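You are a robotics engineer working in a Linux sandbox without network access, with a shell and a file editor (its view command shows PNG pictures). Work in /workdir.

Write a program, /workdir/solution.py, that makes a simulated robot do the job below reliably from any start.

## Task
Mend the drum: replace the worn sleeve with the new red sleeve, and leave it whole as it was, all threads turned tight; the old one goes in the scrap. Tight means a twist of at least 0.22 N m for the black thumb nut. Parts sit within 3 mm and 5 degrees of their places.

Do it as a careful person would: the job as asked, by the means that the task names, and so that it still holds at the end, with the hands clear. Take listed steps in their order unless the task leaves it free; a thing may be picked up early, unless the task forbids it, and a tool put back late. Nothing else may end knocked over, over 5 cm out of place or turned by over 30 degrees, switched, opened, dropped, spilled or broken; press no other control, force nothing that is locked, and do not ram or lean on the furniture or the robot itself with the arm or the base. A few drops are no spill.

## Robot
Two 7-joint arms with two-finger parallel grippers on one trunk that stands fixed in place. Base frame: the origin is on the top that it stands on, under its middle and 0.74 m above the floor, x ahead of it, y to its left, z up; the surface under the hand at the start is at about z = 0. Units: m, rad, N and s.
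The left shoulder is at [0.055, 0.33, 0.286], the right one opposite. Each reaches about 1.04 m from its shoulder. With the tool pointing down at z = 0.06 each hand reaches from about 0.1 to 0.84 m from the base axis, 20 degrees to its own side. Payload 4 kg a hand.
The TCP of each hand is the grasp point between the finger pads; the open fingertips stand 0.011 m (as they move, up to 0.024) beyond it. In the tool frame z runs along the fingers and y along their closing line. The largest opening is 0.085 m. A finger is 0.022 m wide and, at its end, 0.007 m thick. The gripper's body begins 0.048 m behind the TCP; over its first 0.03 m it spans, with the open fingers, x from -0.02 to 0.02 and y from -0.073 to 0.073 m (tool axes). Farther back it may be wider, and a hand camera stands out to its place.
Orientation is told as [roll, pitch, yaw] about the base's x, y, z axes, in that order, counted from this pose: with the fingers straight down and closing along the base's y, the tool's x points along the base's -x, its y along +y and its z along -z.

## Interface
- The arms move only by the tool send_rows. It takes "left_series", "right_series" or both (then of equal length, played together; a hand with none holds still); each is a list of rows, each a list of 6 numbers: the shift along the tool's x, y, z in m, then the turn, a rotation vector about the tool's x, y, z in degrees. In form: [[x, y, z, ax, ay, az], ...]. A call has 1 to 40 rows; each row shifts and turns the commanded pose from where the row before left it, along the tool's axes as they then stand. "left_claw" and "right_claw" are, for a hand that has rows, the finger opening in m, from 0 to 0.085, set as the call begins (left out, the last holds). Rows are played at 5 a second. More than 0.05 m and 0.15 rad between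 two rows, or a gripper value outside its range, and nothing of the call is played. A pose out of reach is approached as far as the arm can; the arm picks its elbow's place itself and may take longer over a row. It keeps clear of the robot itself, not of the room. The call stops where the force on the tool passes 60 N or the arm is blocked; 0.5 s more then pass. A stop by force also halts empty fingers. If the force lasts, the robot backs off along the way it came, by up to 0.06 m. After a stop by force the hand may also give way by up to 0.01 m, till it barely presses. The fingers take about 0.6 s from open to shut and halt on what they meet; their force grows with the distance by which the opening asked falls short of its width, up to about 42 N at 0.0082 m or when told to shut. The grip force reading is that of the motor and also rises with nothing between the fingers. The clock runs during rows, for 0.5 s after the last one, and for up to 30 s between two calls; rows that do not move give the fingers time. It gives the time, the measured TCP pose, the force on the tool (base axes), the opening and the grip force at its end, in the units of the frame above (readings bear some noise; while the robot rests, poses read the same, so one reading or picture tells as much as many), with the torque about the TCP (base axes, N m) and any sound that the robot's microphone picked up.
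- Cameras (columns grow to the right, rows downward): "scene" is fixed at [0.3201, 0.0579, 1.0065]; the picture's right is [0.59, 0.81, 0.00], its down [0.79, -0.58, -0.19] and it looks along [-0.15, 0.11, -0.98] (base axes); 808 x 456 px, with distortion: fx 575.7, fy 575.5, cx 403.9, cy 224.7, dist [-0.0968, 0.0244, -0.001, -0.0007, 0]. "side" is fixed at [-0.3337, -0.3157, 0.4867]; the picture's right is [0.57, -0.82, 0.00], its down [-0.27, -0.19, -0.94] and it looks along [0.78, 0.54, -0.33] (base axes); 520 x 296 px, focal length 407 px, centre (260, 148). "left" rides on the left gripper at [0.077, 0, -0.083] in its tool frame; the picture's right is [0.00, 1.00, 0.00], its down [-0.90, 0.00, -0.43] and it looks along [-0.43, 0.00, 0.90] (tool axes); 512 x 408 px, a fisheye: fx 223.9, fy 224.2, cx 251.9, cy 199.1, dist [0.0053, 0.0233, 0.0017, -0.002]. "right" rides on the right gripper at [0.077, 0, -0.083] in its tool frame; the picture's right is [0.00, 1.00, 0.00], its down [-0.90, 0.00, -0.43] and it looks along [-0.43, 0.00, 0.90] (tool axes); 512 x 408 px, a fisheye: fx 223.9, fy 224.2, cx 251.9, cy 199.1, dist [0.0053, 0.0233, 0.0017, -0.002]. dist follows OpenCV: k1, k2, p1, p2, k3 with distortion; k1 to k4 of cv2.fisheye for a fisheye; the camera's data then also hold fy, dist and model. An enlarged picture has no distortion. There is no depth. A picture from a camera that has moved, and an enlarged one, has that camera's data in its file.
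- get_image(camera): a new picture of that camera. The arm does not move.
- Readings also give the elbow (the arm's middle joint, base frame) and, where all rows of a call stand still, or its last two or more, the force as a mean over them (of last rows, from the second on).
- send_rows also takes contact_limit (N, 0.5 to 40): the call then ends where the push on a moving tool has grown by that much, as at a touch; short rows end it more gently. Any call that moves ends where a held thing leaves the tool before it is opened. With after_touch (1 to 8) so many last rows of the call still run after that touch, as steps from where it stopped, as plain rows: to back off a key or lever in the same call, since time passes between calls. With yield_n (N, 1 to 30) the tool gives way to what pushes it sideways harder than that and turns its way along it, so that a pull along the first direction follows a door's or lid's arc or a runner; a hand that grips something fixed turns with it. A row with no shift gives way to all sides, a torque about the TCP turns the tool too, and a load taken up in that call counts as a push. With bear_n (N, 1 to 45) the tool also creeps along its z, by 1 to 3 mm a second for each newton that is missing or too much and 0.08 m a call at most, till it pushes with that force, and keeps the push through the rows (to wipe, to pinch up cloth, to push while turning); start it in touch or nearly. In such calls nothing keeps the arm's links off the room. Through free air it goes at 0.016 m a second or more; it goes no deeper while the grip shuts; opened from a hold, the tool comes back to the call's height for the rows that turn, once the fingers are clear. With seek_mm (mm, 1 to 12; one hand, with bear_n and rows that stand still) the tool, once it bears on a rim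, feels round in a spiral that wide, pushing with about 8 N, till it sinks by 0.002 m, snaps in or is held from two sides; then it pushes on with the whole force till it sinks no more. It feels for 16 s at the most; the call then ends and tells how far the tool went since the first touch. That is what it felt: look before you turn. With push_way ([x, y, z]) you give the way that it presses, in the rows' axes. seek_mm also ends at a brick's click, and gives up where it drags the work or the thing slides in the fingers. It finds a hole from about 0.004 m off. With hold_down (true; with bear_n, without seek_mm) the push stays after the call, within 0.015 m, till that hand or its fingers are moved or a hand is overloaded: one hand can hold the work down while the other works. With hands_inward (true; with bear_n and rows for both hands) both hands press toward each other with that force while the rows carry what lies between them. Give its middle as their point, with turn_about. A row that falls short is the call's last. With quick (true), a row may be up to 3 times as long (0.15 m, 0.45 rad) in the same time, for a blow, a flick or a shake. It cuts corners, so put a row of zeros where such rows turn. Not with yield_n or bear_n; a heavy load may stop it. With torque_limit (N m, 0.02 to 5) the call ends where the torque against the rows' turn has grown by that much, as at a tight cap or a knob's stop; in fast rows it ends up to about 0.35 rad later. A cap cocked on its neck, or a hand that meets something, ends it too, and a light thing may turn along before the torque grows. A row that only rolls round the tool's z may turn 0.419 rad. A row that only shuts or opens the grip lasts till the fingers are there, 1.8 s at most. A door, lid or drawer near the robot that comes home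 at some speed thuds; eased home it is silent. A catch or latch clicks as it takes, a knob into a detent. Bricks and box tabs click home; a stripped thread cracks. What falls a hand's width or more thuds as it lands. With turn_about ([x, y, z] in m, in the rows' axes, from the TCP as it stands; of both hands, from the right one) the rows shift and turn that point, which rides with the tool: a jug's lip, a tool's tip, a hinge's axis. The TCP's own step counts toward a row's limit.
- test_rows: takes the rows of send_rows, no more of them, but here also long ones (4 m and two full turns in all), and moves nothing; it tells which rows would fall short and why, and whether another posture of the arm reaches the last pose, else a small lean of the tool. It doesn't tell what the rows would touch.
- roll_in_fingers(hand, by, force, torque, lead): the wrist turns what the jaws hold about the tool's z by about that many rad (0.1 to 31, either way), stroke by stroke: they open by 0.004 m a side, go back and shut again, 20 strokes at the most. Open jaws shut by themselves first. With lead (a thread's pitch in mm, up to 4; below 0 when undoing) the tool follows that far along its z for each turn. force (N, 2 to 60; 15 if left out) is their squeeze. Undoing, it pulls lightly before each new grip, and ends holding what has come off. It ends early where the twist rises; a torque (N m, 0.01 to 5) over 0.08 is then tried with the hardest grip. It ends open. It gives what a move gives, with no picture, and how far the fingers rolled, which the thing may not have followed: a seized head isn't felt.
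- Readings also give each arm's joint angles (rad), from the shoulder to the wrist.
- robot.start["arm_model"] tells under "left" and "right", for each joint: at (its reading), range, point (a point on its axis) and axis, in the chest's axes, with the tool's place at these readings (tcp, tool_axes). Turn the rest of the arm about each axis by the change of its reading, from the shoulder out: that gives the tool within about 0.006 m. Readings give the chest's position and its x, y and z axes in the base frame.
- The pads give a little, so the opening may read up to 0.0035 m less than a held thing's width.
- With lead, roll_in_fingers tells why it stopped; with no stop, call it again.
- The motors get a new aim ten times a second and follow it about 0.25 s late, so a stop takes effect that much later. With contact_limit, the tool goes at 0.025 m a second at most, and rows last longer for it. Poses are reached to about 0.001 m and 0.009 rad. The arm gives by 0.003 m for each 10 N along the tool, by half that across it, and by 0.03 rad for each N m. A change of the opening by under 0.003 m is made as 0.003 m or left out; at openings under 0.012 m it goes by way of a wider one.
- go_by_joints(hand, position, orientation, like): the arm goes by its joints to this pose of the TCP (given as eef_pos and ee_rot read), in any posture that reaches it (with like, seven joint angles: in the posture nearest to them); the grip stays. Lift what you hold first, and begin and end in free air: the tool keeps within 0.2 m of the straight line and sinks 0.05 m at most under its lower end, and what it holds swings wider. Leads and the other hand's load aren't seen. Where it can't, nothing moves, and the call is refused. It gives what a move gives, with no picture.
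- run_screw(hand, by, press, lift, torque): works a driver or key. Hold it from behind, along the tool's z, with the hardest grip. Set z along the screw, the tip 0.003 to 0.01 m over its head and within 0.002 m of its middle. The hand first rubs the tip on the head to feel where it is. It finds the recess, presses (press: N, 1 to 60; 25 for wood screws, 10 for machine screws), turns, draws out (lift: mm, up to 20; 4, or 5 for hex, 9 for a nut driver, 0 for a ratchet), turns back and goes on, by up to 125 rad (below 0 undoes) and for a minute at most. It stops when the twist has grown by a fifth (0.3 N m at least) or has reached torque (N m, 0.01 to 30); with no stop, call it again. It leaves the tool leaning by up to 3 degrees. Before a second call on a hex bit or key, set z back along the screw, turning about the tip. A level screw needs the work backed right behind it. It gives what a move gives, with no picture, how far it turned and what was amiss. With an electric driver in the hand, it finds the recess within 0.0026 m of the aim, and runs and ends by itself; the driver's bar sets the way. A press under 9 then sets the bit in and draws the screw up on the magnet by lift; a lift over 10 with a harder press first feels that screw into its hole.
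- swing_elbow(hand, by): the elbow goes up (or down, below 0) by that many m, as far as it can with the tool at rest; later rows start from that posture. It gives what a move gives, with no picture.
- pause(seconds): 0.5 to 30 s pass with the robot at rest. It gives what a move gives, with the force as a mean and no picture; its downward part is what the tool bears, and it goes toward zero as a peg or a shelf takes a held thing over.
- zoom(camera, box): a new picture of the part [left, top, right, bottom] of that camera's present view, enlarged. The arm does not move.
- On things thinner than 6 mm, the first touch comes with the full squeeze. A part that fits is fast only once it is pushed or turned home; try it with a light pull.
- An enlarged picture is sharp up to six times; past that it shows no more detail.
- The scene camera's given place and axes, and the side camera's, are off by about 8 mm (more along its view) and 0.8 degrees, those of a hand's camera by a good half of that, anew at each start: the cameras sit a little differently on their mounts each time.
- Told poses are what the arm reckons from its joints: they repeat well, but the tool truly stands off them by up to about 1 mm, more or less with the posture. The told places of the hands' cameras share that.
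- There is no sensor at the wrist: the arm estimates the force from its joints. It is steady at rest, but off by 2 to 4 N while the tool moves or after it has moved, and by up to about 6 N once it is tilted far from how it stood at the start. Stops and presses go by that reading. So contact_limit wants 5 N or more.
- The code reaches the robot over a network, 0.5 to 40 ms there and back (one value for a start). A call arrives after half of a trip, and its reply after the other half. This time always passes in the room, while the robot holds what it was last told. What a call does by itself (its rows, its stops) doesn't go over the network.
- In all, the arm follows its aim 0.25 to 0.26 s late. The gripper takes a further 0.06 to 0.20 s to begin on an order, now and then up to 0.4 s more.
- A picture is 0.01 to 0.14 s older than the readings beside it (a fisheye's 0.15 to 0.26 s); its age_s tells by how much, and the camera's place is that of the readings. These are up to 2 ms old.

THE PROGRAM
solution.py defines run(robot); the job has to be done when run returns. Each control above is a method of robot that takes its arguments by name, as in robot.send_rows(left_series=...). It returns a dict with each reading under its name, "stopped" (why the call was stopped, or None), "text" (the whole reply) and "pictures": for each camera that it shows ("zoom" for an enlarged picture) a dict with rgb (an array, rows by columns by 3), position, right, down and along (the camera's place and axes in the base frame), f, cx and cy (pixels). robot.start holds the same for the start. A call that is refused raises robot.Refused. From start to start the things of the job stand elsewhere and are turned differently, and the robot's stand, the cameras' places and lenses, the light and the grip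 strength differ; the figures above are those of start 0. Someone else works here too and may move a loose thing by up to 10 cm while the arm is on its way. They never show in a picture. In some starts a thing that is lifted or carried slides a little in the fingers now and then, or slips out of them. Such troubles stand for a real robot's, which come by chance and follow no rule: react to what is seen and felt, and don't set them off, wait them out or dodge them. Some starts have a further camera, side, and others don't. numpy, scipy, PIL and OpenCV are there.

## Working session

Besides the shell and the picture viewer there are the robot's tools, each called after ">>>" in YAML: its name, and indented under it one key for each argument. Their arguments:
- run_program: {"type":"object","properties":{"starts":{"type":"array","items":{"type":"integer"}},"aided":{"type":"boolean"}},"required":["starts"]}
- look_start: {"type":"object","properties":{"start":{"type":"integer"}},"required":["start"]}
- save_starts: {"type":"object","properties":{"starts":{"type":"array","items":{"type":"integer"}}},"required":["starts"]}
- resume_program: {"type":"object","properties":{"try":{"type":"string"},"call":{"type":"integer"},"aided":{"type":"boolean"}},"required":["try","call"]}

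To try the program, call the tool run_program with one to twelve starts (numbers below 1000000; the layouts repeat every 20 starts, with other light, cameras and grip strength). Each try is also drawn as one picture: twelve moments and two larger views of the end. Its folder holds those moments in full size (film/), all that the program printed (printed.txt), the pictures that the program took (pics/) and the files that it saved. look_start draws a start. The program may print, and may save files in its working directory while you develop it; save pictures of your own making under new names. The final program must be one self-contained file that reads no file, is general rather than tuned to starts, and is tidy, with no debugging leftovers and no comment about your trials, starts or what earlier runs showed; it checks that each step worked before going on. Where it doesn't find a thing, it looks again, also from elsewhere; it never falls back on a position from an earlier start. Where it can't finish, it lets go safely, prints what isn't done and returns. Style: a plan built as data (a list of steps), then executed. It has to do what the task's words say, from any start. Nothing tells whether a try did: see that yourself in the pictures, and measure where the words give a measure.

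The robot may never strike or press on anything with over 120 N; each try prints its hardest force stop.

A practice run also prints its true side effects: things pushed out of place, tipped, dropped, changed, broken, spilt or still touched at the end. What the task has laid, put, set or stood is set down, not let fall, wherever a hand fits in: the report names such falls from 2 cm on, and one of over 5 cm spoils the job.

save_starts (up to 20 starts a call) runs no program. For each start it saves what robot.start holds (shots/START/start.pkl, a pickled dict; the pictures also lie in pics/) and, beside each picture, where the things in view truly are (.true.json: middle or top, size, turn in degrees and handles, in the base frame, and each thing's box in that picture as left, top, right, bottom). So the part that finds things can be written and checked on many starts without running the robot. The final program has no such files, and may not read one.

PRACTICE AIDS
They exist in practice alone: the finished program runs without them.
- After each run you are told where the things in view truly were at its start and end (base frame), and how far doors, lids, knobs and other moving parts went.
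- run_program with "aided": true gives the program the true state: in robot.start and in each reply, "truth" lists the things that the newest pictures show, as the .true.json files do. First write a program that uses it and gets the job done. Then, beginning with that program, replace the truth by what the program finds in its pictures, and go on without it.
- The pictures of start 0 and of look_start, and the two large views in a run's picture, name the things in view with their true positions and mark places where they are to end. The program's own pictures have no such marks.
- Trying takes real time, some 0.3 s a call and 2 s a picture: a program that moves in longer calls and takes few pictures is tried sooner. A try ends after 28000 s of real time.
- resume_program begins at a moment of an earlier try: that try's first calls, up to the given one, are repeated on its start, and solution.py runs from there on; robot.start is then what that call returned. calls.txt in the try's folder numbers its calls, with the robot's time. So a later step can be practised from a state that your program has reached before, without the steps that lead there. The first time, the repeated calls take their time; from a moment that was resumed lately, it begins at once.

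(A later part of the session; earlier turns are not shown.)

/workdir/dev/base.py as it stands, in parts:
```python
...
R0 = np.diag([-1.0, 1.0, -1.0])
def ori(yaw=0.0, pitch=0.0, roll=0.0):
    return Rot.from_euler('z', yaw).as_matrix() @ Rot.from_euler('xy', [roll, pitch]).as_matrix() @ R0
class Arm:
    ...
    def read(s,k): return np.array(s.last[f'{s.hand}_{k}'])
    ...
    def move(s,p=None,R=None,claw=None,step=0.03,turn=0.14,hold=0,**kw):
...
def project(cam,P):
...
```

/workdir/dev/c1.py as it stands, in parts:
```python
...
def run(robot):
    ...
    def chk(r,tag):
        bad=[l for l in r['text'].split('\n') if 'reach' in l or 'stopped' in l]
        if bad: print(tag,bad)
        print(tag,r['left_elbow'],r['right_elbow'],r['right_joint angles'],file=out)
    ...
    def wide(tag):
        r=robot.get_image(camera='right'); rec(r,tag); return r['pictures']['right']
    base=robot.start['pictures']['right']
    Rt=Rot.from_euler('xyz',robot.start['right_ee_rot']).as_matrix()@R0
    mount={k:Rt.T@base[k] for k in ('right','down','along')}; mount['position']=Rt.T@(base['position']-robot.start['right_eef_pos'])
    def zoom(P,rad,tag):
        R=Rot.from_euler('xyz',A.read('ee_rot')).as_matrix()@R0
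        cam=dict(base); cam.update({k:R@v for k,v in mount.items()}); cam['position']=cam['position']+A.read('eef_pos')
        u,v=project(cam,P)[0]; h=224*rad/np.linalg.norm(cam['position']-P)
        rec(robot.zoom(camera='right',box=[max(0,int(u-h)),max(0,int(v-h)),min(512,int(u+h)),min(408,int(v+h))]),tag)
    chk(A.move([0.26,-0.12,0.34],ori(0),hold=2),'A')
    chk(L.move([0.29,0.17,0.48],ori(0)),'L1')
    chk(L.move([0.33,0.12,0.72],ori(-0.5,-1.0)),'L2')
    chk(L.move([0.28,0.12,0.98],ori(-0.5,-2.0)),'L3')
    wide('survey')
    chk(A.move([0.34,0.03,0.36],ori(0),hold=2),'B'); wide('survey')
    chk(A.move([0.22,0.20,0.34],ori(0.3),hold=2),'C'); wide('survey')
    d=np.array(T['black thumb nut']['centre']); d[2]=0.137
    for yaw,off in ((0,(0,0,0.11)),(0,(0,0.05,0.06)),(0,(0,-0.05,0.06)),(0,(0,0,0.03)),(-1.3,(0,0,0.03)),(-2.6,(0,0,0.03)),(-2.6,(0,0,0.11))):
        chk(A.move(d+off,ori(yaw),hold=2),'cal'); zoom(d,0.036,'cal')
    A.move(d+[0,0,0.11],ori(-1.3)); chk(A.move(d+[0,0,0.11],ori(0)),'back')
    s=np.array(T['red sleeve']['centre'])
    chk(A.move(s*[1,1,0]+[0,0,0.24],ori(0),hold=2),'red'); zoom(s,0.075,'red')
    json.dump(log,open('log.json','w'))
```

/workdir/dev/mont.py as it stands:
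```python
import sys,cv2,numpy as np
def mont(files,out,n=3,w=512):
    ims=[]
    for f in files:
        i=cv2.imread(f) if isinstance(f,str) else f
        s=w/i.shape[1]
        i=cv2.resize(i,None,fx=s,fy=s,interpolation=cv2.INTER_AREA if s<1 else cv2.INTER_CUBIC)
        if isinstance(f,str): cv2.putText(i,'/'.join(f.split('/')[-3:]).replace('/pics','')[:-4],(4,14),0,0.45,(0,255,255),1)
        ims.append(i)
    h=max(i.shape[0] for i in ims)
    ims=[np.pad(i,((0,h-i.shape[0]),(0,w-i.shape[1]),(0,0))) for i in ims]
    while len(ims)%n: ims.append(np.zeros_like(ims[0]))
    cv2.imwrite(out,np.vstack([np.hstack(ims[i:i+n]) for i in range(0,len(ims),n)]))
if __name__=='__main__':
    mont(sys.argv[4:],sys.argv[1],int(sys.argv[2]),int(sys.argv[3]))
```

>>> run_program:
  starts: [2,5,8,11,13,15,17,19]
  aided: true

```text
start 2: the program crashed; ended at 9 s after 5 calls; force stops 0; side effects: none; picture: runs/008_start2/film.png
truly, at the start (base frame, m): red sleeve middle [0.261, -0.033, 0.038], turned 10.0 degrees; clamp washer middle [0.275, 0.11, 0.107], turned -90.0 degrees; black thumb nut middle [0.275, 0.11, 0.125], turned -90.0 degrees; worn sleeve middle [0.275, 0.11, 0.062], turned -90.0 degrees; scrap top [0.194, 0.262, 0.004], turned -81.0 degrees; leaflet middle [0.469, 0.046, 0.133], turned -93.0 degrees; scrap tray middle [0.194, 0.262, 0.015], turned -81.0 degrees; wide green sleeve middle [0.315, -0.11, 0.038], turned 90.0 degrees
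truly, at the end (base frame, m): red sleeve middle [0.261, -0.033, 0.038], turned 10.0 degrees; clamp washer middle [0.275, 0.11, 0.107], turned -90.0 degrees; black thumb nut middle [0.275, 0.11, 0.125], turned -90.0 degrees; worn sleeve middle [0.275, 0.11, 0.062], turned -90.0 degrees; scrap top [0.194, 0.262, 0.004], turned -81.0 degrees; wide green sleeve middle [0.315, -0.11, 0.038], turned 90.0 degrees; domed knob middle [0.245, -0.27, 0.016], turned 90.0 degrees; red cone ring middle [0.315, -0.27, 0.012], turned -90.0 degrees; leaflet middle [0.469, 0.046, 0.133], turned -93.0 degrees; brown foot ring middle [0.245, -0.34, 0.011], turned -90.0 degrees; label barrel middle [0.315, -0.34, 0.015], turned -90.0 degrees
Traceback (most recent call last):
  File "solution.py", line 81, in run
    wide('survey')
    ~~~~^^^^^^^^^^
  File "solution.py", line 68, in wide
    r=robot.get_image(camera='right'); rec(r,tag); return r['pictures']['right']
                                       ~~~^^^^^^^
  File "solution.py", line 65, in rec
    log.append(dict(tag=tag,pos=r['right_eef_pos'],rot=r['right_ee_rot'],w=r['right_grip_width'],truth=r['truth']))
                                ~^^^^^^^^^^^^^^^^^
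KeyError: 'right_eef_pos'

start 5: the program crashed; ended at 8 s after 5 calls; force stops 0; side effects: none; picture: runs/008_start5/film.png
truly, at the start (base frame, m): red sleeve middle [0.324, -0.038, 0.038], turned 106.0 degrees; clamp washer middle [0.375, 0.16, 0.107], turned -90.0 degrees; black thumb nut middle [0.375, 0.16, 0.125], turned -90.0 degrees; worn sleeve middle [0.375, 0.16, 0.062], turned -90.0 degrees; scrap top [0.382, 0.339, 0.004], turned -71.0 degrees; leaflet middle [0.572, 0.075, 0.133], turned -90.0 degrees; wide green sleeve middle [0.415, -0.06, 0.038], turned 90.0 degrees; scrap tray middle [0.382, 0.339, 0.015], turned -71.0 degrees; red cone ring middle [0.415, -0.22, 0.012], turned -90.0 degrees; domed knob middle [0.345, -0.22, 0.016], turned 90.0 degrees
truly, at the end (base frame, m): red sleeve middle [0.324, -0.038, 0.038], turned 106.0 degrees; clamp washer middle [0.375, 0.16, 0.107], turned -90.0 degrees; black thumb nut middle [0.375, 0.16, 0.125], turned -90.0 degrees; worn sleeve middle [0.375, 0.16, 0.062], turned -90.0 degrees; scrap top [0.382, 0.339, 0.004], turned -71.0 degrees; wide green sleeve middle [0.415, -0.06, 0.038], turned 90.0 degrees; domed knob middle [0.345, -0.22, 0.016], turned 90.0 degrees; red cone ring middle [0.415, -0.22, 0.012], turned -90.0 degrees; brown foot ring middle [0.345, -0.29, 0.011], turned -90.0 degrees; label barrel middle [0.415, -0.29, 0.015], turned -90.0 degrees; leaflet middle [0.572, 0.075, 0.133], turned -90.0 degrees
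L2 ['stopped in row 9 (left hand): the arm was blocked (upper arm on something outside); the commanded pose is now the measured one']
L3 ['stopped in row 3 (left hand): the arm was blocked (upper arm on something outside); the commanded pose is now the measured one']
Traceback (most recent call last):
  File "solution.py", line 81, in run
    wide('survey')
    ~~~~^^^^^^^^^^
  File "solution.py", line 68, in wide
    r=robot.get_image(camera='right'); rec(r,tag); return r['pictures']['right']
                                       ~~~^^^^^^^
  File "solution.py", line 65, in rec
    log.append(dict(tag=tag,pos=r['right_eef_pos'],rot=r['right_ee_rot'],w=r['right_grip_width'],truth=r['truth']))
                                ~^^^^^^^^^^^^^^^^^
KeyError: 'right_eef_pos'

start 8: the program crashed; ended at 9 s after 5 calls; force stops 0; side effects: none; picture: runs/008_start8/film.png
truly, at the start (base frame, m): red sleeve middle [0.245, 0.163, 0.038], turned 160.0 degrees; clamp washer middle [0.325, 0.11, 0.107], turned -90.0 degrees; black thumb nut middle [0.325, 0.11, 0.125], turned -90.0 degrees; worn sleeve middle [0.325, 0.11, 0.062], turned -90.0 degrees; scrap top [0.383, 0.285, 0.004], turned -78.0 degrees; leaflet middle [0.575, 0.096, 0.133], turned -89.0 degrees; wide green sleeve middle [0.365, -0.11, 0.038], turned 90.0 degrees; scrap tray middle [0.383, 0.285, 0.015], turned -78.0 degrees
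truly, at the end (base frame, m): red sleeve middle [0.245, 0.163, 0.038], turned 160.0 degrees; clamp washer middle [0.325, 0.11, 0.107], turned -90.0 degrees; black thumb nut middle [0.325, 0.11, 0.125], turned -90.0 degrees; worn sleeve middle [0.325, 0.11, 0.062], turned -90.0 degrees; scrap top [0.383, 0.285, 0.004], turned -78.0 degrees; wide green sleeve middle [0.365, -0.11, 0.038], turned 90.0 degrees; domed knob middle [0.295, -0.27, 0.016], turned 90.0 degrees; red cone ring middle [0.365, -0.27, 0.012], turned -90.0 degrees; brown foot ring middle [0.295, -0.34, 0.011], turned -90.0 degrees; label barrel middle [0.365, -0.34, 0.015], turned -90.0 degrees
Traceback (most recent call last):
  File "solution.py", line 81, in run
    wide('survey')
    ~~~~^^^^^^^^^^
  File "solution.py", line 68, in wide
    r=robot.get_image(camera='right'); rec(r,tag); return r['pictures']['right']
                                       ~~~^^^^^^^
  File "solution.py", line 65, in rec
    log.append(dict(tag=tag,pos=r['right_eef_pos'],rot=r['right_ee_rot'],w=r['right_grip_width'],truth=r['truth']))
                                ~^^^^^^^^^^^^^^^^^
KeyError: 'right_eef_pos'

start 11: the program crashed; ended at 9 s after 5 calls; force stops 0; side effects: none; picture: runs/008_start11/film.png
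truly, at the start (base frame, m): red sleeve middle [0.222, -0.141, 0.038], turned 99.0 degrees; clamp washer middle [0.202, -0.046, 0.107], turned -135.0 degrees; black thumb nut middle [0.202, -0.046, 0.125], turned -135.0 degrees; worn sleeve middle [0.202, -0.046, 0.062], turned -135.0 degrees; scrap top [0.257, 0.12, 0.004], turned -103.0 degrees; leaflet middle [0.362, -0.216, 0.133], turned -134.0 degrees; scrap tray middle [0.257, 0.12, 0.015], turned -103.0 degrees; wide green sleeve middle [0.074, -0.23, 0.038], turned 45.0 degrees
truly, at the end (base frame, m): red sleeve middle [0.222, -0.141, 0.038], turned 99.0 degrees; clamp washer middle [0.202, -0.046, 0.107], turned -135.0 degrees; black thumb nut middle [0.202, -0.046, 0.125], turned -135.0 degrees; worn sleeve middle [0.202, -0.046, 0.062], turned -135.0 degrees; scrap top [0.257, 0.12, 0.004], turned -103.0 degrees; leaflet middle [0.362, -0.216, 0.133], turned -134.0 degrees; wide green sleeve middle [0.074, -0.23, 0.038], turned 45.0 degrees; scrap tray middle [0.257, 0.12, 0.015], turned -103.0 degrees
Traceback (most recent call last):
  File "solution.py", line 81, in run
    wide('survey')
    ~~~~^^^^^^^^^^
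  File "solution.py", line 68, in wide
    r=robot.get_image(camera='right'); rec(r,tag); return r['pictures']['right']
                                       ~~~^^^^^^^
  File "solution.py", line 65, in rec
    log.append(dict(tag=tag,pos=r['right_eef_pos'],rot=r['right_ee_rot'],w=r['right_grip_width'],truth=r['truth']))
                                ~^^^^^^^^^^^^^^^^^
KeyError: 'right_eef_pos'

start 13: the program crashed; ended at 8 s after 5 calls; force stops 0; side effects: none; picture: runs/008_start13/film.png
truly, at the start (base frame, m): red sleeve middle [0.054, -0.112, 0.038], turned -42.0 degrees; clamp washer middle [0.202, -0.046, 0.107], turned -135.0 degrees; black thumb nut middle [0.202, -0.046, 0.125], turned -135.0 degrees; worn sleeve middle [0.202, -0.046, 0.062], turned -135.0 degrees; scrap top [0.251, 0.153, 0.004], turned -160.0 degrees; leaflet middle [0.36, -0.134, 0.133], turned -143.0 degrees; scrap tray middle [0.251, 0.153, 0.015], turned -160.0 degrees
truly, at the end (base frame, m): red sleeve middle [0.054, -0.112, 0.038], turned -42.0 degrees; clamp washer middle [0.202, -0.046, 0.107], turned -135.0 degrees; black thumb nut middle [0.202, -0.046, 0.125], turned -135.0 degrees; worn sleeve middle [0.202, -0.046, 0.062], turned -135.0 degrees; scrap top [0.251, 0.153, 0.004], turned -160.0 degrees; leaflet middle [0.36, -0.134, 0.133], turned -143.0 degrees; wide green sleeve middle [0.074, -0.23, 0.038], turned 45.0 degrees; scrap tray middle [0.251, 0.153, 0.015], turned -160.0 degrees
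Traceback (most recent call last):
  File "solution.py", line 81, in run
    wide('survey')
    ~~~~^^^^^^^^^^
  File "solution.py", line 68, in wide
    r=robot.get_image(camera='right'); rec(r,tag); return r['pictures']['right']
                                       ~~~^^^^^^^
  File "solution.py", line 65, in rec
    log.append(dict(tag=tag,pos=r['right_eef_pos'],rot=r['right_ee_rot'],w=r['right_grip_width'],truth=r['truth']))
                                ~^^^^^^^^^^^^^^^^^
KeyError: 'right_eef_pos'

start 15: the program crashed; ended at 12 s after 5 calls; force stops 0; side effects: none; picture: runs/008_start15/film.png
truly, at the start (base frame, m): red sleeve middle [0.092, -0.077, 0.038], turned 151.0 degrees; clamp washer middle [0.275, 0.11, 0.107], turned -90.0 degrees; black thumb nut middle [0.275, 0.11, 0.125], turned -90.0 degrees; worn sleeve middle [0.275, 0.11, 0.062], turned -90.0 degrees; scrap top [0.232, 0.307, 0.004], turned -107.0 degrees; leaflet middle [0.455, 0.178, 0.133], turned -88.0 degrees; wide green sleeve middle [0.315, -0.11, 0.038], turned 90.0 degrees; red cone ring middle [0.315, -0.27, 0.012], turned -90.0 degrees; domed knob middle [0.245, -0.27, 0.016], turned 90.0 degrees; scrap tray middle [0.232, 0.307, 0.015], turned -107.0 degrees; label barrel middle [0.315, -0.34, 0.015], turned -90.0 degrees
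truly, at the end (base frame, m): red sleeve middle [0.092, -0.077, 0.038], turned 151.0 degrees; clamp washer middle [0.275, 0.11, 0.107], turned -90.0 degrees; black thumb nut middle [0.275, 0.11, 0.125], turned -90.0 degrees; worn sleeve middle [0.275, 0.11, 0.062], turned -90.0 degrees; scrap top [0.232, 0.307, 0.004], turned -107.0 degrees; wide green sleeve middle [0.315, -0.11, 0.038], turned 90.0 degrees; domed knob middle [0.245, -0.27, 0.016], turned 90.0 degrees; red cone ring middle [0.315, -0.27, 0.012], turned -90.0 degrees; brown foot ring middle [0.245, -0.34, 0.011], turned -90.0 degrees; label barrel middle [0.315, -0.34, 0.015], turned -90.0 degrees; leaflet middle [0.455, 0.178, 0.133], turned -88.0 degrees
Traceback (most recent call last):
  File "solution.py", line 81, in run
    wide('survey')
    ~~~~^^^^^^^^^^
  File "solution.py", line 68, in wide
    r=robot.get_image(camera='right'); rec(r,tag); return r['pictures']['right']
                                       ~~~^^^^^^^
  File "solution.py", line 65, in rec
    log.append(dict(tag=tag,pos=r['right_eef_pos'],rot=r['right_ee_rot'],w=r['right_grip_width'],truth=r['truth']))
                                ~^^^^^^^^^^^^^^^^^
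KeyError: 'right_eef_pos'

start 17: the program crashed; ended at 9 s after 5 calls; force stops 0; side effects: none; picture: runs/008_start17/film.png
truly, at the start (base frame, m): red sleeve middle [0.09, -0.064, 0.038], turned -152.0 degrees; clamp washer middle [0.202, -0.046, 0.107], turned -135.0 degrees; black thumb nut middle [0.202, -0.046, 0.125], turned -135.0 degrees; worn sleeve middle [0.202, -0.046, 0.062], turned -135.0 degrees; scrap top [0.332, 0.115, 0.004], turned -126.0 degrees; leaflet middle [0.351, -0.199, 0.133], turned -132.0 degrees; scrap tray middle [0.332, 0.115, 0.015], turned -126.0 degrees
truly, at the end (base frame, m): red sleeve middle [0.09, -0.064, 0.038], turned -152.0 degrees; clamp washer middle [0.202, -0.046, 0.107], turned -135.0 degrees; black thumb nut middle [0.202, -0.046, 0.125], turned -135.0 degrees; worn sleeve middle [0.202, -0.046, 0.062], turned -135.0 degrees; scrap top [0.332, 0.115, 0.004], turned -126.0 degrees; leaflet middle [0.351, -0.199, 0.133], turned -132.0 degrees; wide green sleeve middle [0.074, -0.23, 0.038], turned 45.0 degrees; scrap tray middle [0.332, 0.115, 0.015], turned -126.0 degrees
Traceback (most recent call last):
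  File "solution.py", line 81, in run
    wide('survey')
    ~~~~^^^^^^^^^^
  File "solution.py", line 68, in wide
    r=robot.get_image(camera='right'); rec(r,tag); return r['pictures']['right']
                                       ~~~^^^^^^^
  File "solution.py", line 65, in rec
    log.append(dict(tag=tag,pos=r['right_eef_pos'],rot=r['right_ee_rot'],w=r['right_grip_width'],truth=r['truth']))
                                ~^^^^^^^^^^^^^^^^^
KeyError: 'right_eef_pos'

start 19: the program crashed; ended at 9 s after 5 calls; force stops 0; side effects: none; picture: runs/008_start19/film.png
truly, at the start (base frame, m): red sleeve middle [0.404, 0.238, 0.038], turned -14.0 degrees; clamp washer middle [0.375, 0.11, 0.107], turned -90.0 degrees; black thumb nut middle [0.375, 0.11, 0.125], turned -90.0 degrees; worn sleeve middle [0.375, 0.11, 0.062], turned -90.0 degrees; scrap top [0.282, 0.299, 0.004], turned -79.0 degrees; scrap tray middle [0.282, 0.299, 0.015], turned -79.0 degrees; leaflet middle [0.576, 0.028, 0.133], turned -89.0 degrees; wide green sleeve middle [0.415, -0.11, 0.038], turned 90.0 degrees
truly, at the end (base frame, m): red sleeve middle [0.404, 0.238, 0.038], turned -14.0 degrees; clamp washer middle [0.375, 0.11, 0.107], turned -90.0 degrees; black thumb nut middle [0.375, 0.11, 0.125], turned -90.0 degrees; worn sleeve middle [0.375, 0.11, 0.062], turned -90.0 degrees; scrap top [0.282, 0.299, 0.004], turned -79.0 degrees; wide green sleeve middle [0.415, -0.11, 0.038], turned 90.0 degrees; domed knob middle [0.345, -0.27, 0.016], turned 90.0 degrees; red cone ring middle [0.415, -0.27, 0.012], turned -90.0 degrees; brown foot ring middle [0.345, -0.34, 0.011], turned -90.0 degrees; label barrel middle [0.415, -0.34, 0.015],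 turned -90.0 degrees; leaflet middle [0.576, 0.028, 0.133], turned -89.0 degrees
Traceback (most recent call last):
  File "solution.py", line 81, in run
    wide('survey')
    ~~~~^^^^^^^^^^
  File "solution.py", line 68, in wide
    r=robot.get_image(camera='right'); rec(r,tag); return r['pictures']['right']
                                       ~~~^^^^^^^
  File "solution.py", line 65, in rec
    log.append(dict(tag=tag,pos=r['right_eef_pos'],rot=r['right_ee_rot'],w=r['right_grip_width'],truth=r['truth']))
                                ~^^^^^^^^^^^^^^^^^
KeyError: 'right_eef_pos'
```

```bash
cd /workdir; python3 -c "
import pickle
for s in range(20):
    st=pickle.load(open(f'shots/{s}/start.pkl','rb'))
    print(s,st['left_joint angles'],st['left_elbow'],'|',st['right_joint angles'],st['right_elbow'])
"; for s in 2 5 8 11 13 15 17 19; do echo $s; cut -d']' -f1 runs/008_start$s/log.txt | tr '\n' ' '; echo; done
cat > dev/ortho.py <<'EOF'
import sys; sys.path.insert(0,'/workdir/dev')
from base import *
def ortho(cam,z=0.0,x=(-0.2,0.7),y=(-0.4,0.65),res=0.002):
    X,Y=np.meshgrid(np.arange(x[1],x[0],-res),np.arange(y[1],y[0],-res),indexing='ij')
    uv=project(cam,np.stack([X,Y,X*0+z],-1).reshape(-1,3)).reshape(X.shape+(2,)).astype(np.float32)
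    im=cv2.remap(cam['rgb'][...,::-1].copy(),uv[...,0],uv[...,1],cv2.INTER_LINEAR)
    for gx in np.arange(-0.2,0.7,0.1):
        for gy in np.arange(-0.4,0.65,0.1):
            cv2.circle(im,(int((y[1]-gy)/res),int((x[1]-gx)/res)),2,(0,255,255) if abs(gx)>.01 and abs(gy)>.01 else (0,0,255),-1)
    return im
if __name__=='__main__':
    ims=[]
    for s,c in ((5,'left'),(1,'left'),(11,'scene'),(8,'scene')):
        ims.append(ortho(pickle.load(open(f'shots/{s}/start.pkl','rb'))['pictures'][c]))
    cv2.imwrite('/tmp/a.png',np.vstack([np.hstack(ims[:2]),np.hstack(ims[2:])]))
EOF
python3 dev/ortho.py
```

```text
0 [-1.607, -0.452, -0.806, 1.775, -0.321, 1.684, -2.327] [0.0599, 0.142, 0.662] | [0.848, 0.407, -0.01, 1.201, 0.005, 1.532, 2.285] [0.174, -0.209, 0.672]
1 [-1.653, -0.353, -1.297, 1.731, -0.34, 1.511, -2.749] [0.0621, 0.1789, 0.6788] | [0.773, 0.319, -0.012, 1.206, 0.003, 1.614, 2.356] [0.158, -0.242, 0.685]
2 [-1.902, -0.689, -1.033, 1.878, -0.579, 1.649, -2.203] [0.1409, 0.07, 0.6068] | [0.639, 0.483, -0.049, 1.045, 0.023, 1.613, 2.459] [0.22, -0.2179, 0.6591]
3 [0.899, -0.068, 0.716, 1.641, 0.045, 1.553, 2.957] [0.0499, 0.3529, 0.706] | [0.597, 0.278, -0.183, 1.466, 0.051, 1.401, 2.363] [0.1579, -0.27, 0.691]
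4 [-1.356, -0.288, -0.89, 1.607, -0.225, 1.714, -2.69] [0.0262, 0.2098, 0.6879] | [0.731, 0.319, -0.051, 1.445, 0.016, 1.381, 2.36] [0.1619, -0.2461, 0.6859]
5 [1.319, -0.229, 0.991, 1.67, 0.19, 1.597, 2.805] [0.0461, 0.4188, 0.6969] | [0.663, 0.524, -0.07, 0.988, 0.037, 1.63, 2.421] [0.229, -0.2051, 0.6499]
6 [-1.532, -0.312, -1.11, 1.587, -0.281, 1.693, -2.733] [0.0459, 0.1959, 0.6851] | [0.508, 0.433, -0.185, 1.114, 0.077, 1.599, 2.466] [0.216, -0.2489, 0.6681]
7 [-2.265, -0.665, -1.204, 1.487, -0.646, 1.861, -2.204] [0.2221, 0.1212, 0.6131] | [0.724, 0.291, -0.045, 1.185, 0.014, 1.665, 2.375] [0.1541, -0.254, 0.689]
8 [-1.14, -0.304, -0.639, 1.895, -0.18, 1.492, -2.604] [-0.0, 0.2149, 0.6859] | [0.895, 0.445, 0.017, 1.176, -0.007, 1.52, 2.26] [0.1771, -0.1918, 0.665]
9 [-1.562, -0.363, -1.091, 1.819, -0.323, 1.501, -2.62] [0.05, 0.1748, 0.6769] | [0.419, 0.415, -0.295, 1.107, 0.119, 1.635, 2.459] [0.216, -0.2659, 0.6709]
10 [-1.869, -0.62, -0.892, 1.871, -0.473, 1.677, -2.117] [0.1261, 0.0901, 0.625] | [0.803, 0.386, -0.021, 1.424, 0.009, 1.332, 2.318] [0.1739, -0.22, 0.6759]
11 [0.384, 0.398, -0.302, 1.225, 0.113, 1.536, 2.475] [0.212, 0.275, 0.6752] | [0.553, -0.044, 0.072, 1.623, 0.003, 1.562, 2.66] [0.0479, -0.344, 0.706]
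12 [-2.25, -0.726, -1.244, 1.682, -0.688, 1.698, -2.142] [0.231, 0.103, 0.5969] | [0.695, 0.328, -0.093, 1.511, 0.031, 1.302, 2.351] [0.1671, -0.2479, 0.684]
13 [0.279, 0.154, -0.417, 1.475, 0.063, 1.524, 2.445] [0.121, 0.3192, 0.702] | [0.426, 0.016, -0.098, 1.489, 0.003, 1.637, 2.62] [0.068, -0.332, 0.7071]
14 [0.757, 0.208, 0.093, 1.297, -0.019, 1.637, 2.471] [0.1271, 0.274, 0.697] | [1.569, -0.248, 0.866, 1.62, 0.19, 1.682, 2.445] [0.0671, -0.429, 0.6952]
15 [0.262, 0.051, 0.421, 1.473, -0.019, 1.623, -2.983] [0.0839, 0.3298, 0.706] | [0.798, 0.382, -0.023, 1.431, 0.009, 1.33, 2.321] [0.1729, -0.2219, 0.6763]
16 [0.447, 0.096, 0.581, 1.447, -0.054, 1.614, -3.011] [0.102, 0.3169, 0.7041] | [0.689, 0.215, -0.007, 1.347, 0.002, 1.58, 2.447] [0.1331, -0.2771, 0.697]
17 [0.195, 0.122, -0.45, 1.621, 0.054, 1.41, 2.491] [0.109, 0.3262, 0.704] | [-0.288, 0.19, -0.738, 1.569, 0.129, 1.433, 2.684] [0.13, -0.3578, 0.6999]
18 [-1.131, -0.223, -0.813, 1.66, -0.162, 1.635, -2.82] [0.012, 0.2448, 0.6948] | [0.878, 0.414, 0.031, 1.108, -0.014, 1.618, 2.29] [0.172, -0.2031, 0.671]
19 [-1.918, -0.688, -0.967, 1.857, -0.555, 1.7, -2.145] [0.1449, 0.0721, 0.6071] | [0.887, 0.438, 0.01, 1.147, -0.003, 1.557, 2.265] [0.177, -0.1951, 0.6668]
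2
A [0.1409, 0.07, 0.6068 L1 [0.014, 0.1181, 0.6472 L2 [-0.09, 0.1772, 0.6481 L3 [-0.1448, 0.157, 0.6101 
5
A [0.0461, 0.4188, 0.6969 L1 [0.06, 0.3661, 0.7048 L2 [0.059, 0.4458, 0.6902 L3 [0.056, 0.4471, 0.6899 
8
A [-0.0, 0.2149, 0.6859 L1 [0.0039, 0.1457, 0.6599 L2 [-0.0998, 0.196, 0.6509 L3 [-0.163, 0.1911, 0.614 
11
A [0.212, 0.275, 0.6752 L1 [0.039, 0.342, 0.7061 L2 [-0.062, 0.4159, 0.679 L3 [-0.1399, 0.4191, 0.6461 
13
A [0.121, 0.3192, 0.702 L1 [0.037, 0.3412, 0.7059 L2 [-0.0629, 0.4141, 0.6792 L3 [-0.1431, 0.4151, 0.6449 
15
A [0.0839, 0.3298, 0.706 L1 [0.0138, 0.1178, 0.646 L2 [-0.083, 0.165, 0.6459 L3 [-0.1782, 0.2312, 0.6189 
17
A [0.109, 0.3262, 0.704 L1 [0.0367, 0.339, 0.7061 L2 [-0.063, 0.413, 0.679 L3 [-0.1429, 0.4129, 0.645 
19
A [0.1449, 0.0721, 0.6071 L1 [0.0151, 0.1179, 0.6469 L2 [-0.0891, 0.178, 0.6489 L3 [-0.146, 0.1591, 0.6108 
```

View /tmp/a.png

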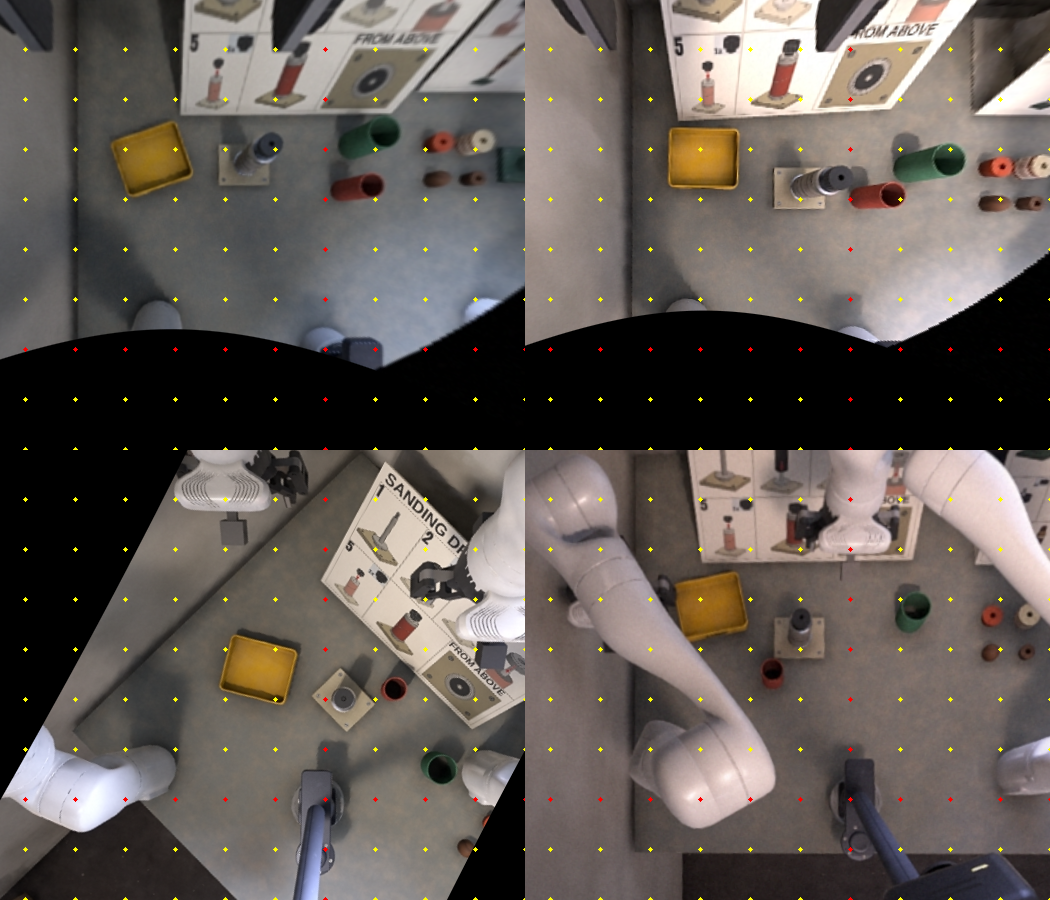

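```bash
cd /workdir; cat > dev/fk.py <<'EOF'
import sys; sys.path.insert(0,'/workdir/dev')
from base import *
import json
def fk(model,q,chest):
    R=np.eye(3); t=np.zeros(3); pts=[]
    for a0,a,p,ax in zip(model['at'],q,model['point'],model['axis']):
        p=np.array(p); pts.append(R@p+t+chest)
        Q=Rot.from_rotvec(np.array(ax)/np.linalg.norm(ax)*(a-a0)).as_matrix()
        t=t+R@(p-Q@p); R=R@Q
    return R@model['tcp']+t+chest, R@np.array(model['tool_axes']).T, np.array(pts)
if __name__=='__main__':
  for s in range(20):
    st=pickle.load(open(f'shots/{s}/start.pkl','rb')); m=st['arm_model']['left']; q=np.array(st['left_joint angles']); c=np.array(st['chest position'])
    turned=s in (11,13,14,17); n=np.array([.707,.707,0]) if turned else np.array([0,1,0]); wall=0.49 if s in (0,5) else 0.44
    q1=0.6*q[0]; q7=np.clip(q[6],-2.4,2.4)
    legs=[q,np.array([q1,0,q1-0.8,1.3,0,1.7,q7]),np.array([q1,0,q1-0.8,0.8,0,0.6,q7])]
    worst=9; low=9; ymin=9
    for a,b in zip(legs,legs[1:]):
        for u in np.linspace(0,1,20):
            p,R,pts=fk(m,a+(b-a)*u,c)
            hand=[p+R@v for v in ([0,.05,0.01],[0,-.05,0.01],[0,.075,-.06],[0,-.075,-.06],[.1,0,-.08],[-.065,0,-.08])]
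            worst=min(worst,wall-max(np.max(pts[2:]@n)+0.05,np.max(np.array(hand)@n))); low=min(low,p[2])
        print(p.round(2),end=' ')
    p0,R,pts=fk(m,q,c)
    print(s,'clear',round(worst,3),'start',round(wall-np.max(pts[2:]@n)-0.05,3),'low',round(low-p0[2],3),np.abs(R-R0).max().round(3))
EOF
python3 dev/fk.py
```

```text
[0.28 0.08 0.48] [ 0.41 -0.05  0.98] 0 clear 0.049 start 0.074 low 0.0 0.002
[0.28 0.08 0.48] [ 0.41 -0.05  0.98] 1 clear 0.054 start 0.097 low 0.0 0.002
[0.28 0.08 0.48] [ 0.41 -0.05  0.98] 2 clear 0.045 start 0.07 low 0.0 0.001
[0.3  0.08 0.48] [ 0.43 -0.05  0.98] 3 clear 0.037 start 0.037 low 0.0 0.001
[0.28 0.08 0.48] [ 0.41 -0.05  0.98] 4 clear 0.024 start 0.049 low 0.0 0.002
[0.3  0.08 0.48] [ 0.43 -0.05  0.98] 5 clear 0.02 start 0.02 low 0.0 0.002
[0.28 0.08 0.48] [ 0.41 -0.05  0.98] 6 clear 0.052 start 0.076 low 0.0 0.002
[0.28 0.07 0.48] [ 0.41 -0.06  0.98] 7 clear 0.004 start 0.029 low 0.0 0.002
[0.28 0.08 0.48] [ 0.41 -0.05  0.98] 8 clear -0.005 start 0.02 low 0.0 0.002
[0.28 0.08 0.48] [ 0.41 -0.05  0.98] 9 clear 0.039 start 0.064 low 0.0 0.002
[0.28 0.08 0.48] [ 0.41 -0.05  0.98] 10 clear 0.01 start 0.036 low 0.0 0.002
[0.29 0.08 0.48] [ 0.42 -0.05  0.98] 11 clear 0.013 start 0.016 low 0.0 0.002
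[0.28 0.07 0.48] [ 0.41 -0.06  0.98] 12 clear 0.002 start 0.027 low 0.0 0.002
[0.29 0.08 0.48] [ 0.42 -0.05  0.98] 13 clear 0.054 start 0.057 low 0.0 0.002
[0.3  0.08 0.48] [ 0.43 -0.05  0.98] 14 clear 0.073 start 0.076 low 0.0 0.003
[0.29 0.08 0.48] [ 0.42 -0.05  0.98] 15 clear -0.008 start 0.018 low 0.0 0.002
[0.3  0.08 0.48] [ 0.42 -0.05  0.98] 16 clear 0.014 start 0.039 low 0.0 0.001
[0.29 0.08 0.48] [ 0.42 -0.05  0.98] 17 clear 0.044 start 0.047 low 0.0 0.001
[0.28 0.08 0.48] [ 0.41 -0.05  0.98] 18 clear 0.028 start 0.053 low 0.0 0.002
[0.28 0.08 0.48] [ 0.41 -0.05  0.98] 19 clear 0.034 start 0.059 low 0.0 0.001
```

```bash
cd /workdir; python3 - <<'EOF'
s=open('dev/c1.py').read()
s=s.replace("pos=r['right_eef_pos'],rot=r['right_ee_rot'],w=r['right_grip_width']","pos=A.last['right_eef_pos'],rot=A.last['right_ee_rot'],w=A.last['right_grip_width']")
a=s.index("    chk(A.move([0.26,-0.12"); b=s.index("    wide('survey')")
s=s[:a]+'''    chk(A.move([0.28,-0.17,0.34],ori(0),hold=2),'A')
    q=np.array(robot.start['left_joint angles']); q1=0.6*q[0]; q7=np.clip(q[6],-2.4,2.4)
    for g in ([q1,0,q1-0.8,1.3,0,1.7,q7],[q1,0,q1-0.8,0.8,0,0.6,q7]):
        p,R,_=fk(robot.start['arm_model']['left'],g,np.array(robot.start['chest position']))
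        r=robot.go_by_joints(hand='left',position=p.tolist(),orientation=Rot.from_matrix(R@R0.T).as_euler('xyz').tolist(),like=[float(v) for v in g])
        chk(r,'L'); print(np.round(g,2),r['left_joint angles'],r['time'],file=out)
'''+s[b:]
s=s.replace("[0.34,0.03,0.36]","[0.33,0.02,0.36]").replace("[0.22,0.20,0.34]","[0.22,0.19,0.34]")
f=open('dev/fk.py').read()
s=f[f.index('def fk'):f.index("if __name__")]+s
open('dev/c1.py','w').write(s)
EOF
cat dev/base.py dev/c1.py > solution.py
```

```text
(no output)
```

>>> run_program:
  starts: [5,17]
  aided: true

```text
start 5: the program ran to its end; ended at 37 s after 26 calls; force stops 0; side effects: none; picture: runs/009_start5/film.png
truly, at the start (base frame, m): red sleeve middle [0.324, -0.038, 0.038], turned 106.0 degrees; clamp washer middle [0.375, 0.16, 0.107], turned -90.0 degrees; black thumb nut middle [0.375, 0.16, 0.125], turned -90.0 degrees; worn sleeve middle [0.375, 0.16, 0.062], turned -90.0 degrees; scrap top [0.382, 0.339, 0.004], turned -71.0 degrees; leaflet middle [0.572, 0.075, 0.133], turned -90.0 degrees; wide green sleeve middle [0.415, -0.06, 0.038], turned 90.0 degrees; scrap tray middle [0.382, 0.339, 0.015], turned -71.0 degrees; red cone ring middle [0.415, -0.22, 0.012], turned -90.0 degrees; domed knob middle [0.345, -0.22, 0.016], turned 90.0 degrees
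truly, at the end (base frame, m): red sleeve middle [0.324, -0.038, 0.038], turned 106.0 degrees; clamp washer middle [0.375, 0.16, 0.107], turned -90.0 degrees; black thumb nut middle [0.375, 0.16, 0.125], turned -90.0 degrees; worn sleeve middle [0.375, 0.16, 0.062], turned -90.0 degrees; scrap top [0.382, 0.339, 0.004], turned -71.0 degrees; wide green sleeve middle [0.415, -0.06, 0.038], turned 90.0 degrees; domed knob middle [0.345, -0.22, 0.016], turned 90.0 degrees; red cone ring middle [0.415, -0.22, 0.012], turned -90.0 degrees; leaflet middle [0.572, 0.075, 0.133], turned -90.0 degrees; brown foot ring middle [0.345, -0.29, 0.011], turned -90.0 degrees; label barrel middle [0.415, -0.29, 0.015], turned -90.0 degrees; scrap tray middle [0.382, 0.339, 0.015], turned -71.0 degrees

start 17: the program ran to its end; ended at 34 s after 26 calls; force stops 0; side effects: none; picture: runs/009_start17/film.png
truly, at the start (base frame, m): red sleeve middle [0.09, -0.064, 0.038], turned -152.0 degrees; clamp washer middle [0.202, -0.046, 0.107], turned -135.0 degrees; black thumb nut middle [0.202, -0.046, 0.125], turned -135.0 degrees; worn sleeve middle [0.202, -0.046, 0.062], turned -135.0 degrees; scrap top [0.332, 0.115, 0.004], turned -126.0 degrees; leaflet middle [0.351, -0.199, 0.133], turned -132.0 degrees; scrap tray middle [0.332, 0.115, 0.015], turned -126.0 degrees
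truly, at the end (base frame, m): red sleeve middle [0.09, -0.064, 0.038], turned -152.0 degrees; clamp washer middle [0.202, -0.046, 0.107], turned -135.0 degrees; black thumb nut middle [0.202, -0.046, 0.125], turned -135.0 degrees; worn sleeve middle [0.202, -0.046, 0.062], turned -135.0 degrees; scrap top [0.332, 0.115, 0.004], turned -126.0 degrees; wide green sleeve middle [0.074, -0.23, 0.038], turned 45.0 degrees; leaflet middle [0.351, -0.199, 0.133], turned -132.0 degrees; domed knob middle [-0.088, -0.293, 0.016], turned 45.0 degrees; scrap tray middle [0.332, 0.115, 0.015], turned -126.0 degrees; red cone ring middle [-0.039, -0.343, 0.012], turned -135.0 degrees; brown foot ring middle [-0.138, -0.343, 0.011], turned -135.0 degrees; label barrel middle [-0.088, -0.392, 0.015], turned -135.0 degrees
```

```bash
cd /workdir; for R in $(ls -d runs/* | tail -2); do head -5 $R/log.txt; done;  python3 dev/mont.py /tmp/a.png 6 280 $(for R in $(ls -d runs/* | tail -2); do ls $R/pics/*.png | tail -12; done)
```

```text
A [0.109, 0.3262, 0.704] [0.0121, -0.3249, 0.7039] [-0.26, -0.103, -0.778, 1.819, -0.073, 1.398, 2.639]
L [0.0567, 0.337, 0.7071] [0.0121, -0.3249, 0.7039] [-0.26, -0.103, -0.778, 1.817, -0.073, 1.398, 2.639]
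[ 0.12  0.   -0.68  1.3   0.    1.7   2.4 ] [0.283, -0.003, -0.525, 1.302, 0.005, 1.702, 2.389] 3.5
L [0.058, 0.3371, 0.7069] [0.0121, -0.3249, 0.7039] [-0.26, -0.103, -0.778, 1.817, -0.073, 1.398, 2.639]
[ 0.12  0.   -0.68  0.8   0.    0.6   2.4 ] [0.302, -0.003, -0.497, 0.801, 0.0, 0.604, 2.395] 7.4
A [0.0461, 0.4188, 0.6969] [0.03, -0.3541, 0.7049] [0.531, -0.089, -0.086, 1.834, -0.007, 1.395, 2.531]
L [0.0638, 0.334, 0.7069] [0.03, -0.3541, 0.7049] [0.531, -0.087, -0.086, 1.834, -0.007, 1.395, 2.529]
[ 0.79  0.   -0.01  1.3   0.    1.7   2.4 ] [0.941, -0.003, 0.14, 1.302, 0.002, 1.702, 2.402] 6.0
L [0.064, 0.3328, 0.707] [0.03, -0.3541, 0.7049] [0.531, -0.087, -0.086, 1.834, -0.007, 1.395, 2.531]
[ 0.79  0.   -0.01  0.8   0.    0.6   2.4 ] [0.869, 0.0, 0.072, 0.798, -0.002, 0.604, 2.407] 10.0
```

View /tmp/a.png

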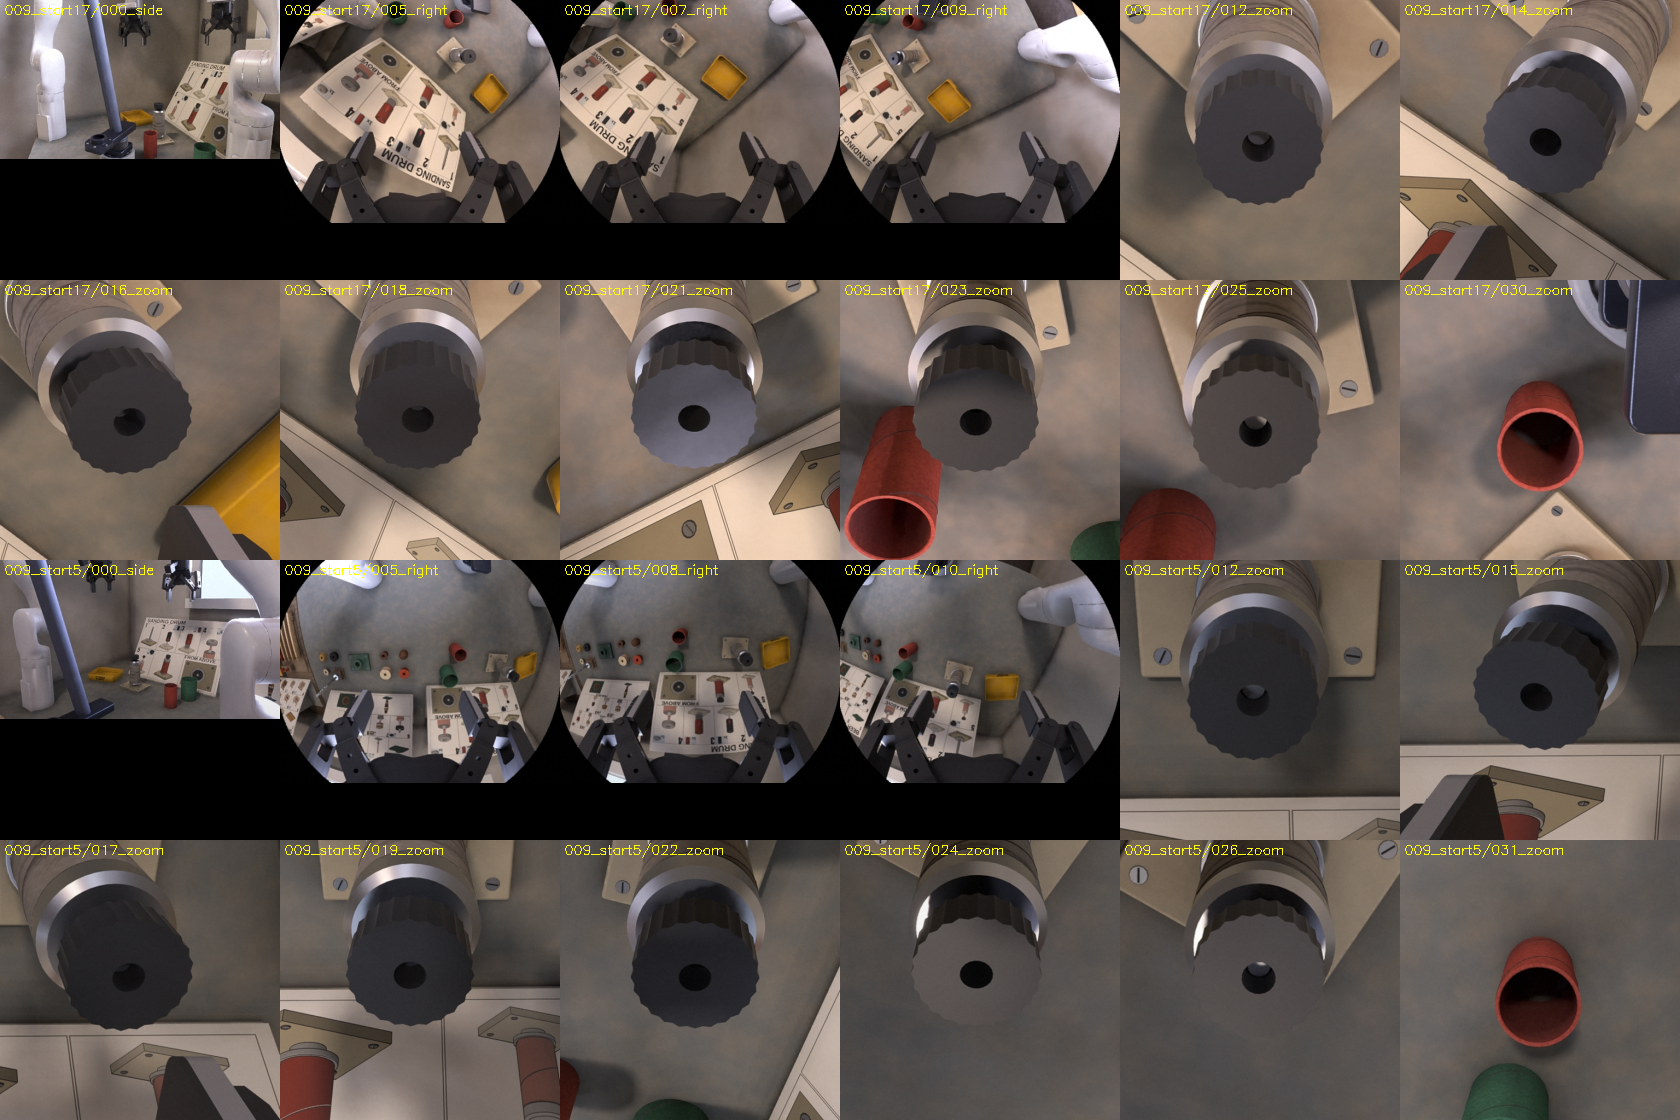

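```bash
cd /workdir; python3 - <<'EOF'
s=open('dev/c1.py').read()
a=s.index("    chk(A.move([0.33,0.02"); b=s.index("    d=np.array(T['black")
s=s[:a]+'''    for p,y in (([0.21,0.02,0.34],0),([0.21,0.19,0.34],0),([0.25,0.19,0.34],-1.5),([0.35,0.05,0.34],-1.5),([0.22,-0.08,0.34],-1.5)):
        chk(A.move(p,ori(y),hold=2),'B'); wide('survey')
'''+s[b:]
open('dev/c1.py','w').write(s)
EOF
cat dev/base.py dev/c1.py > solution.py
```

```text
(no output)
```

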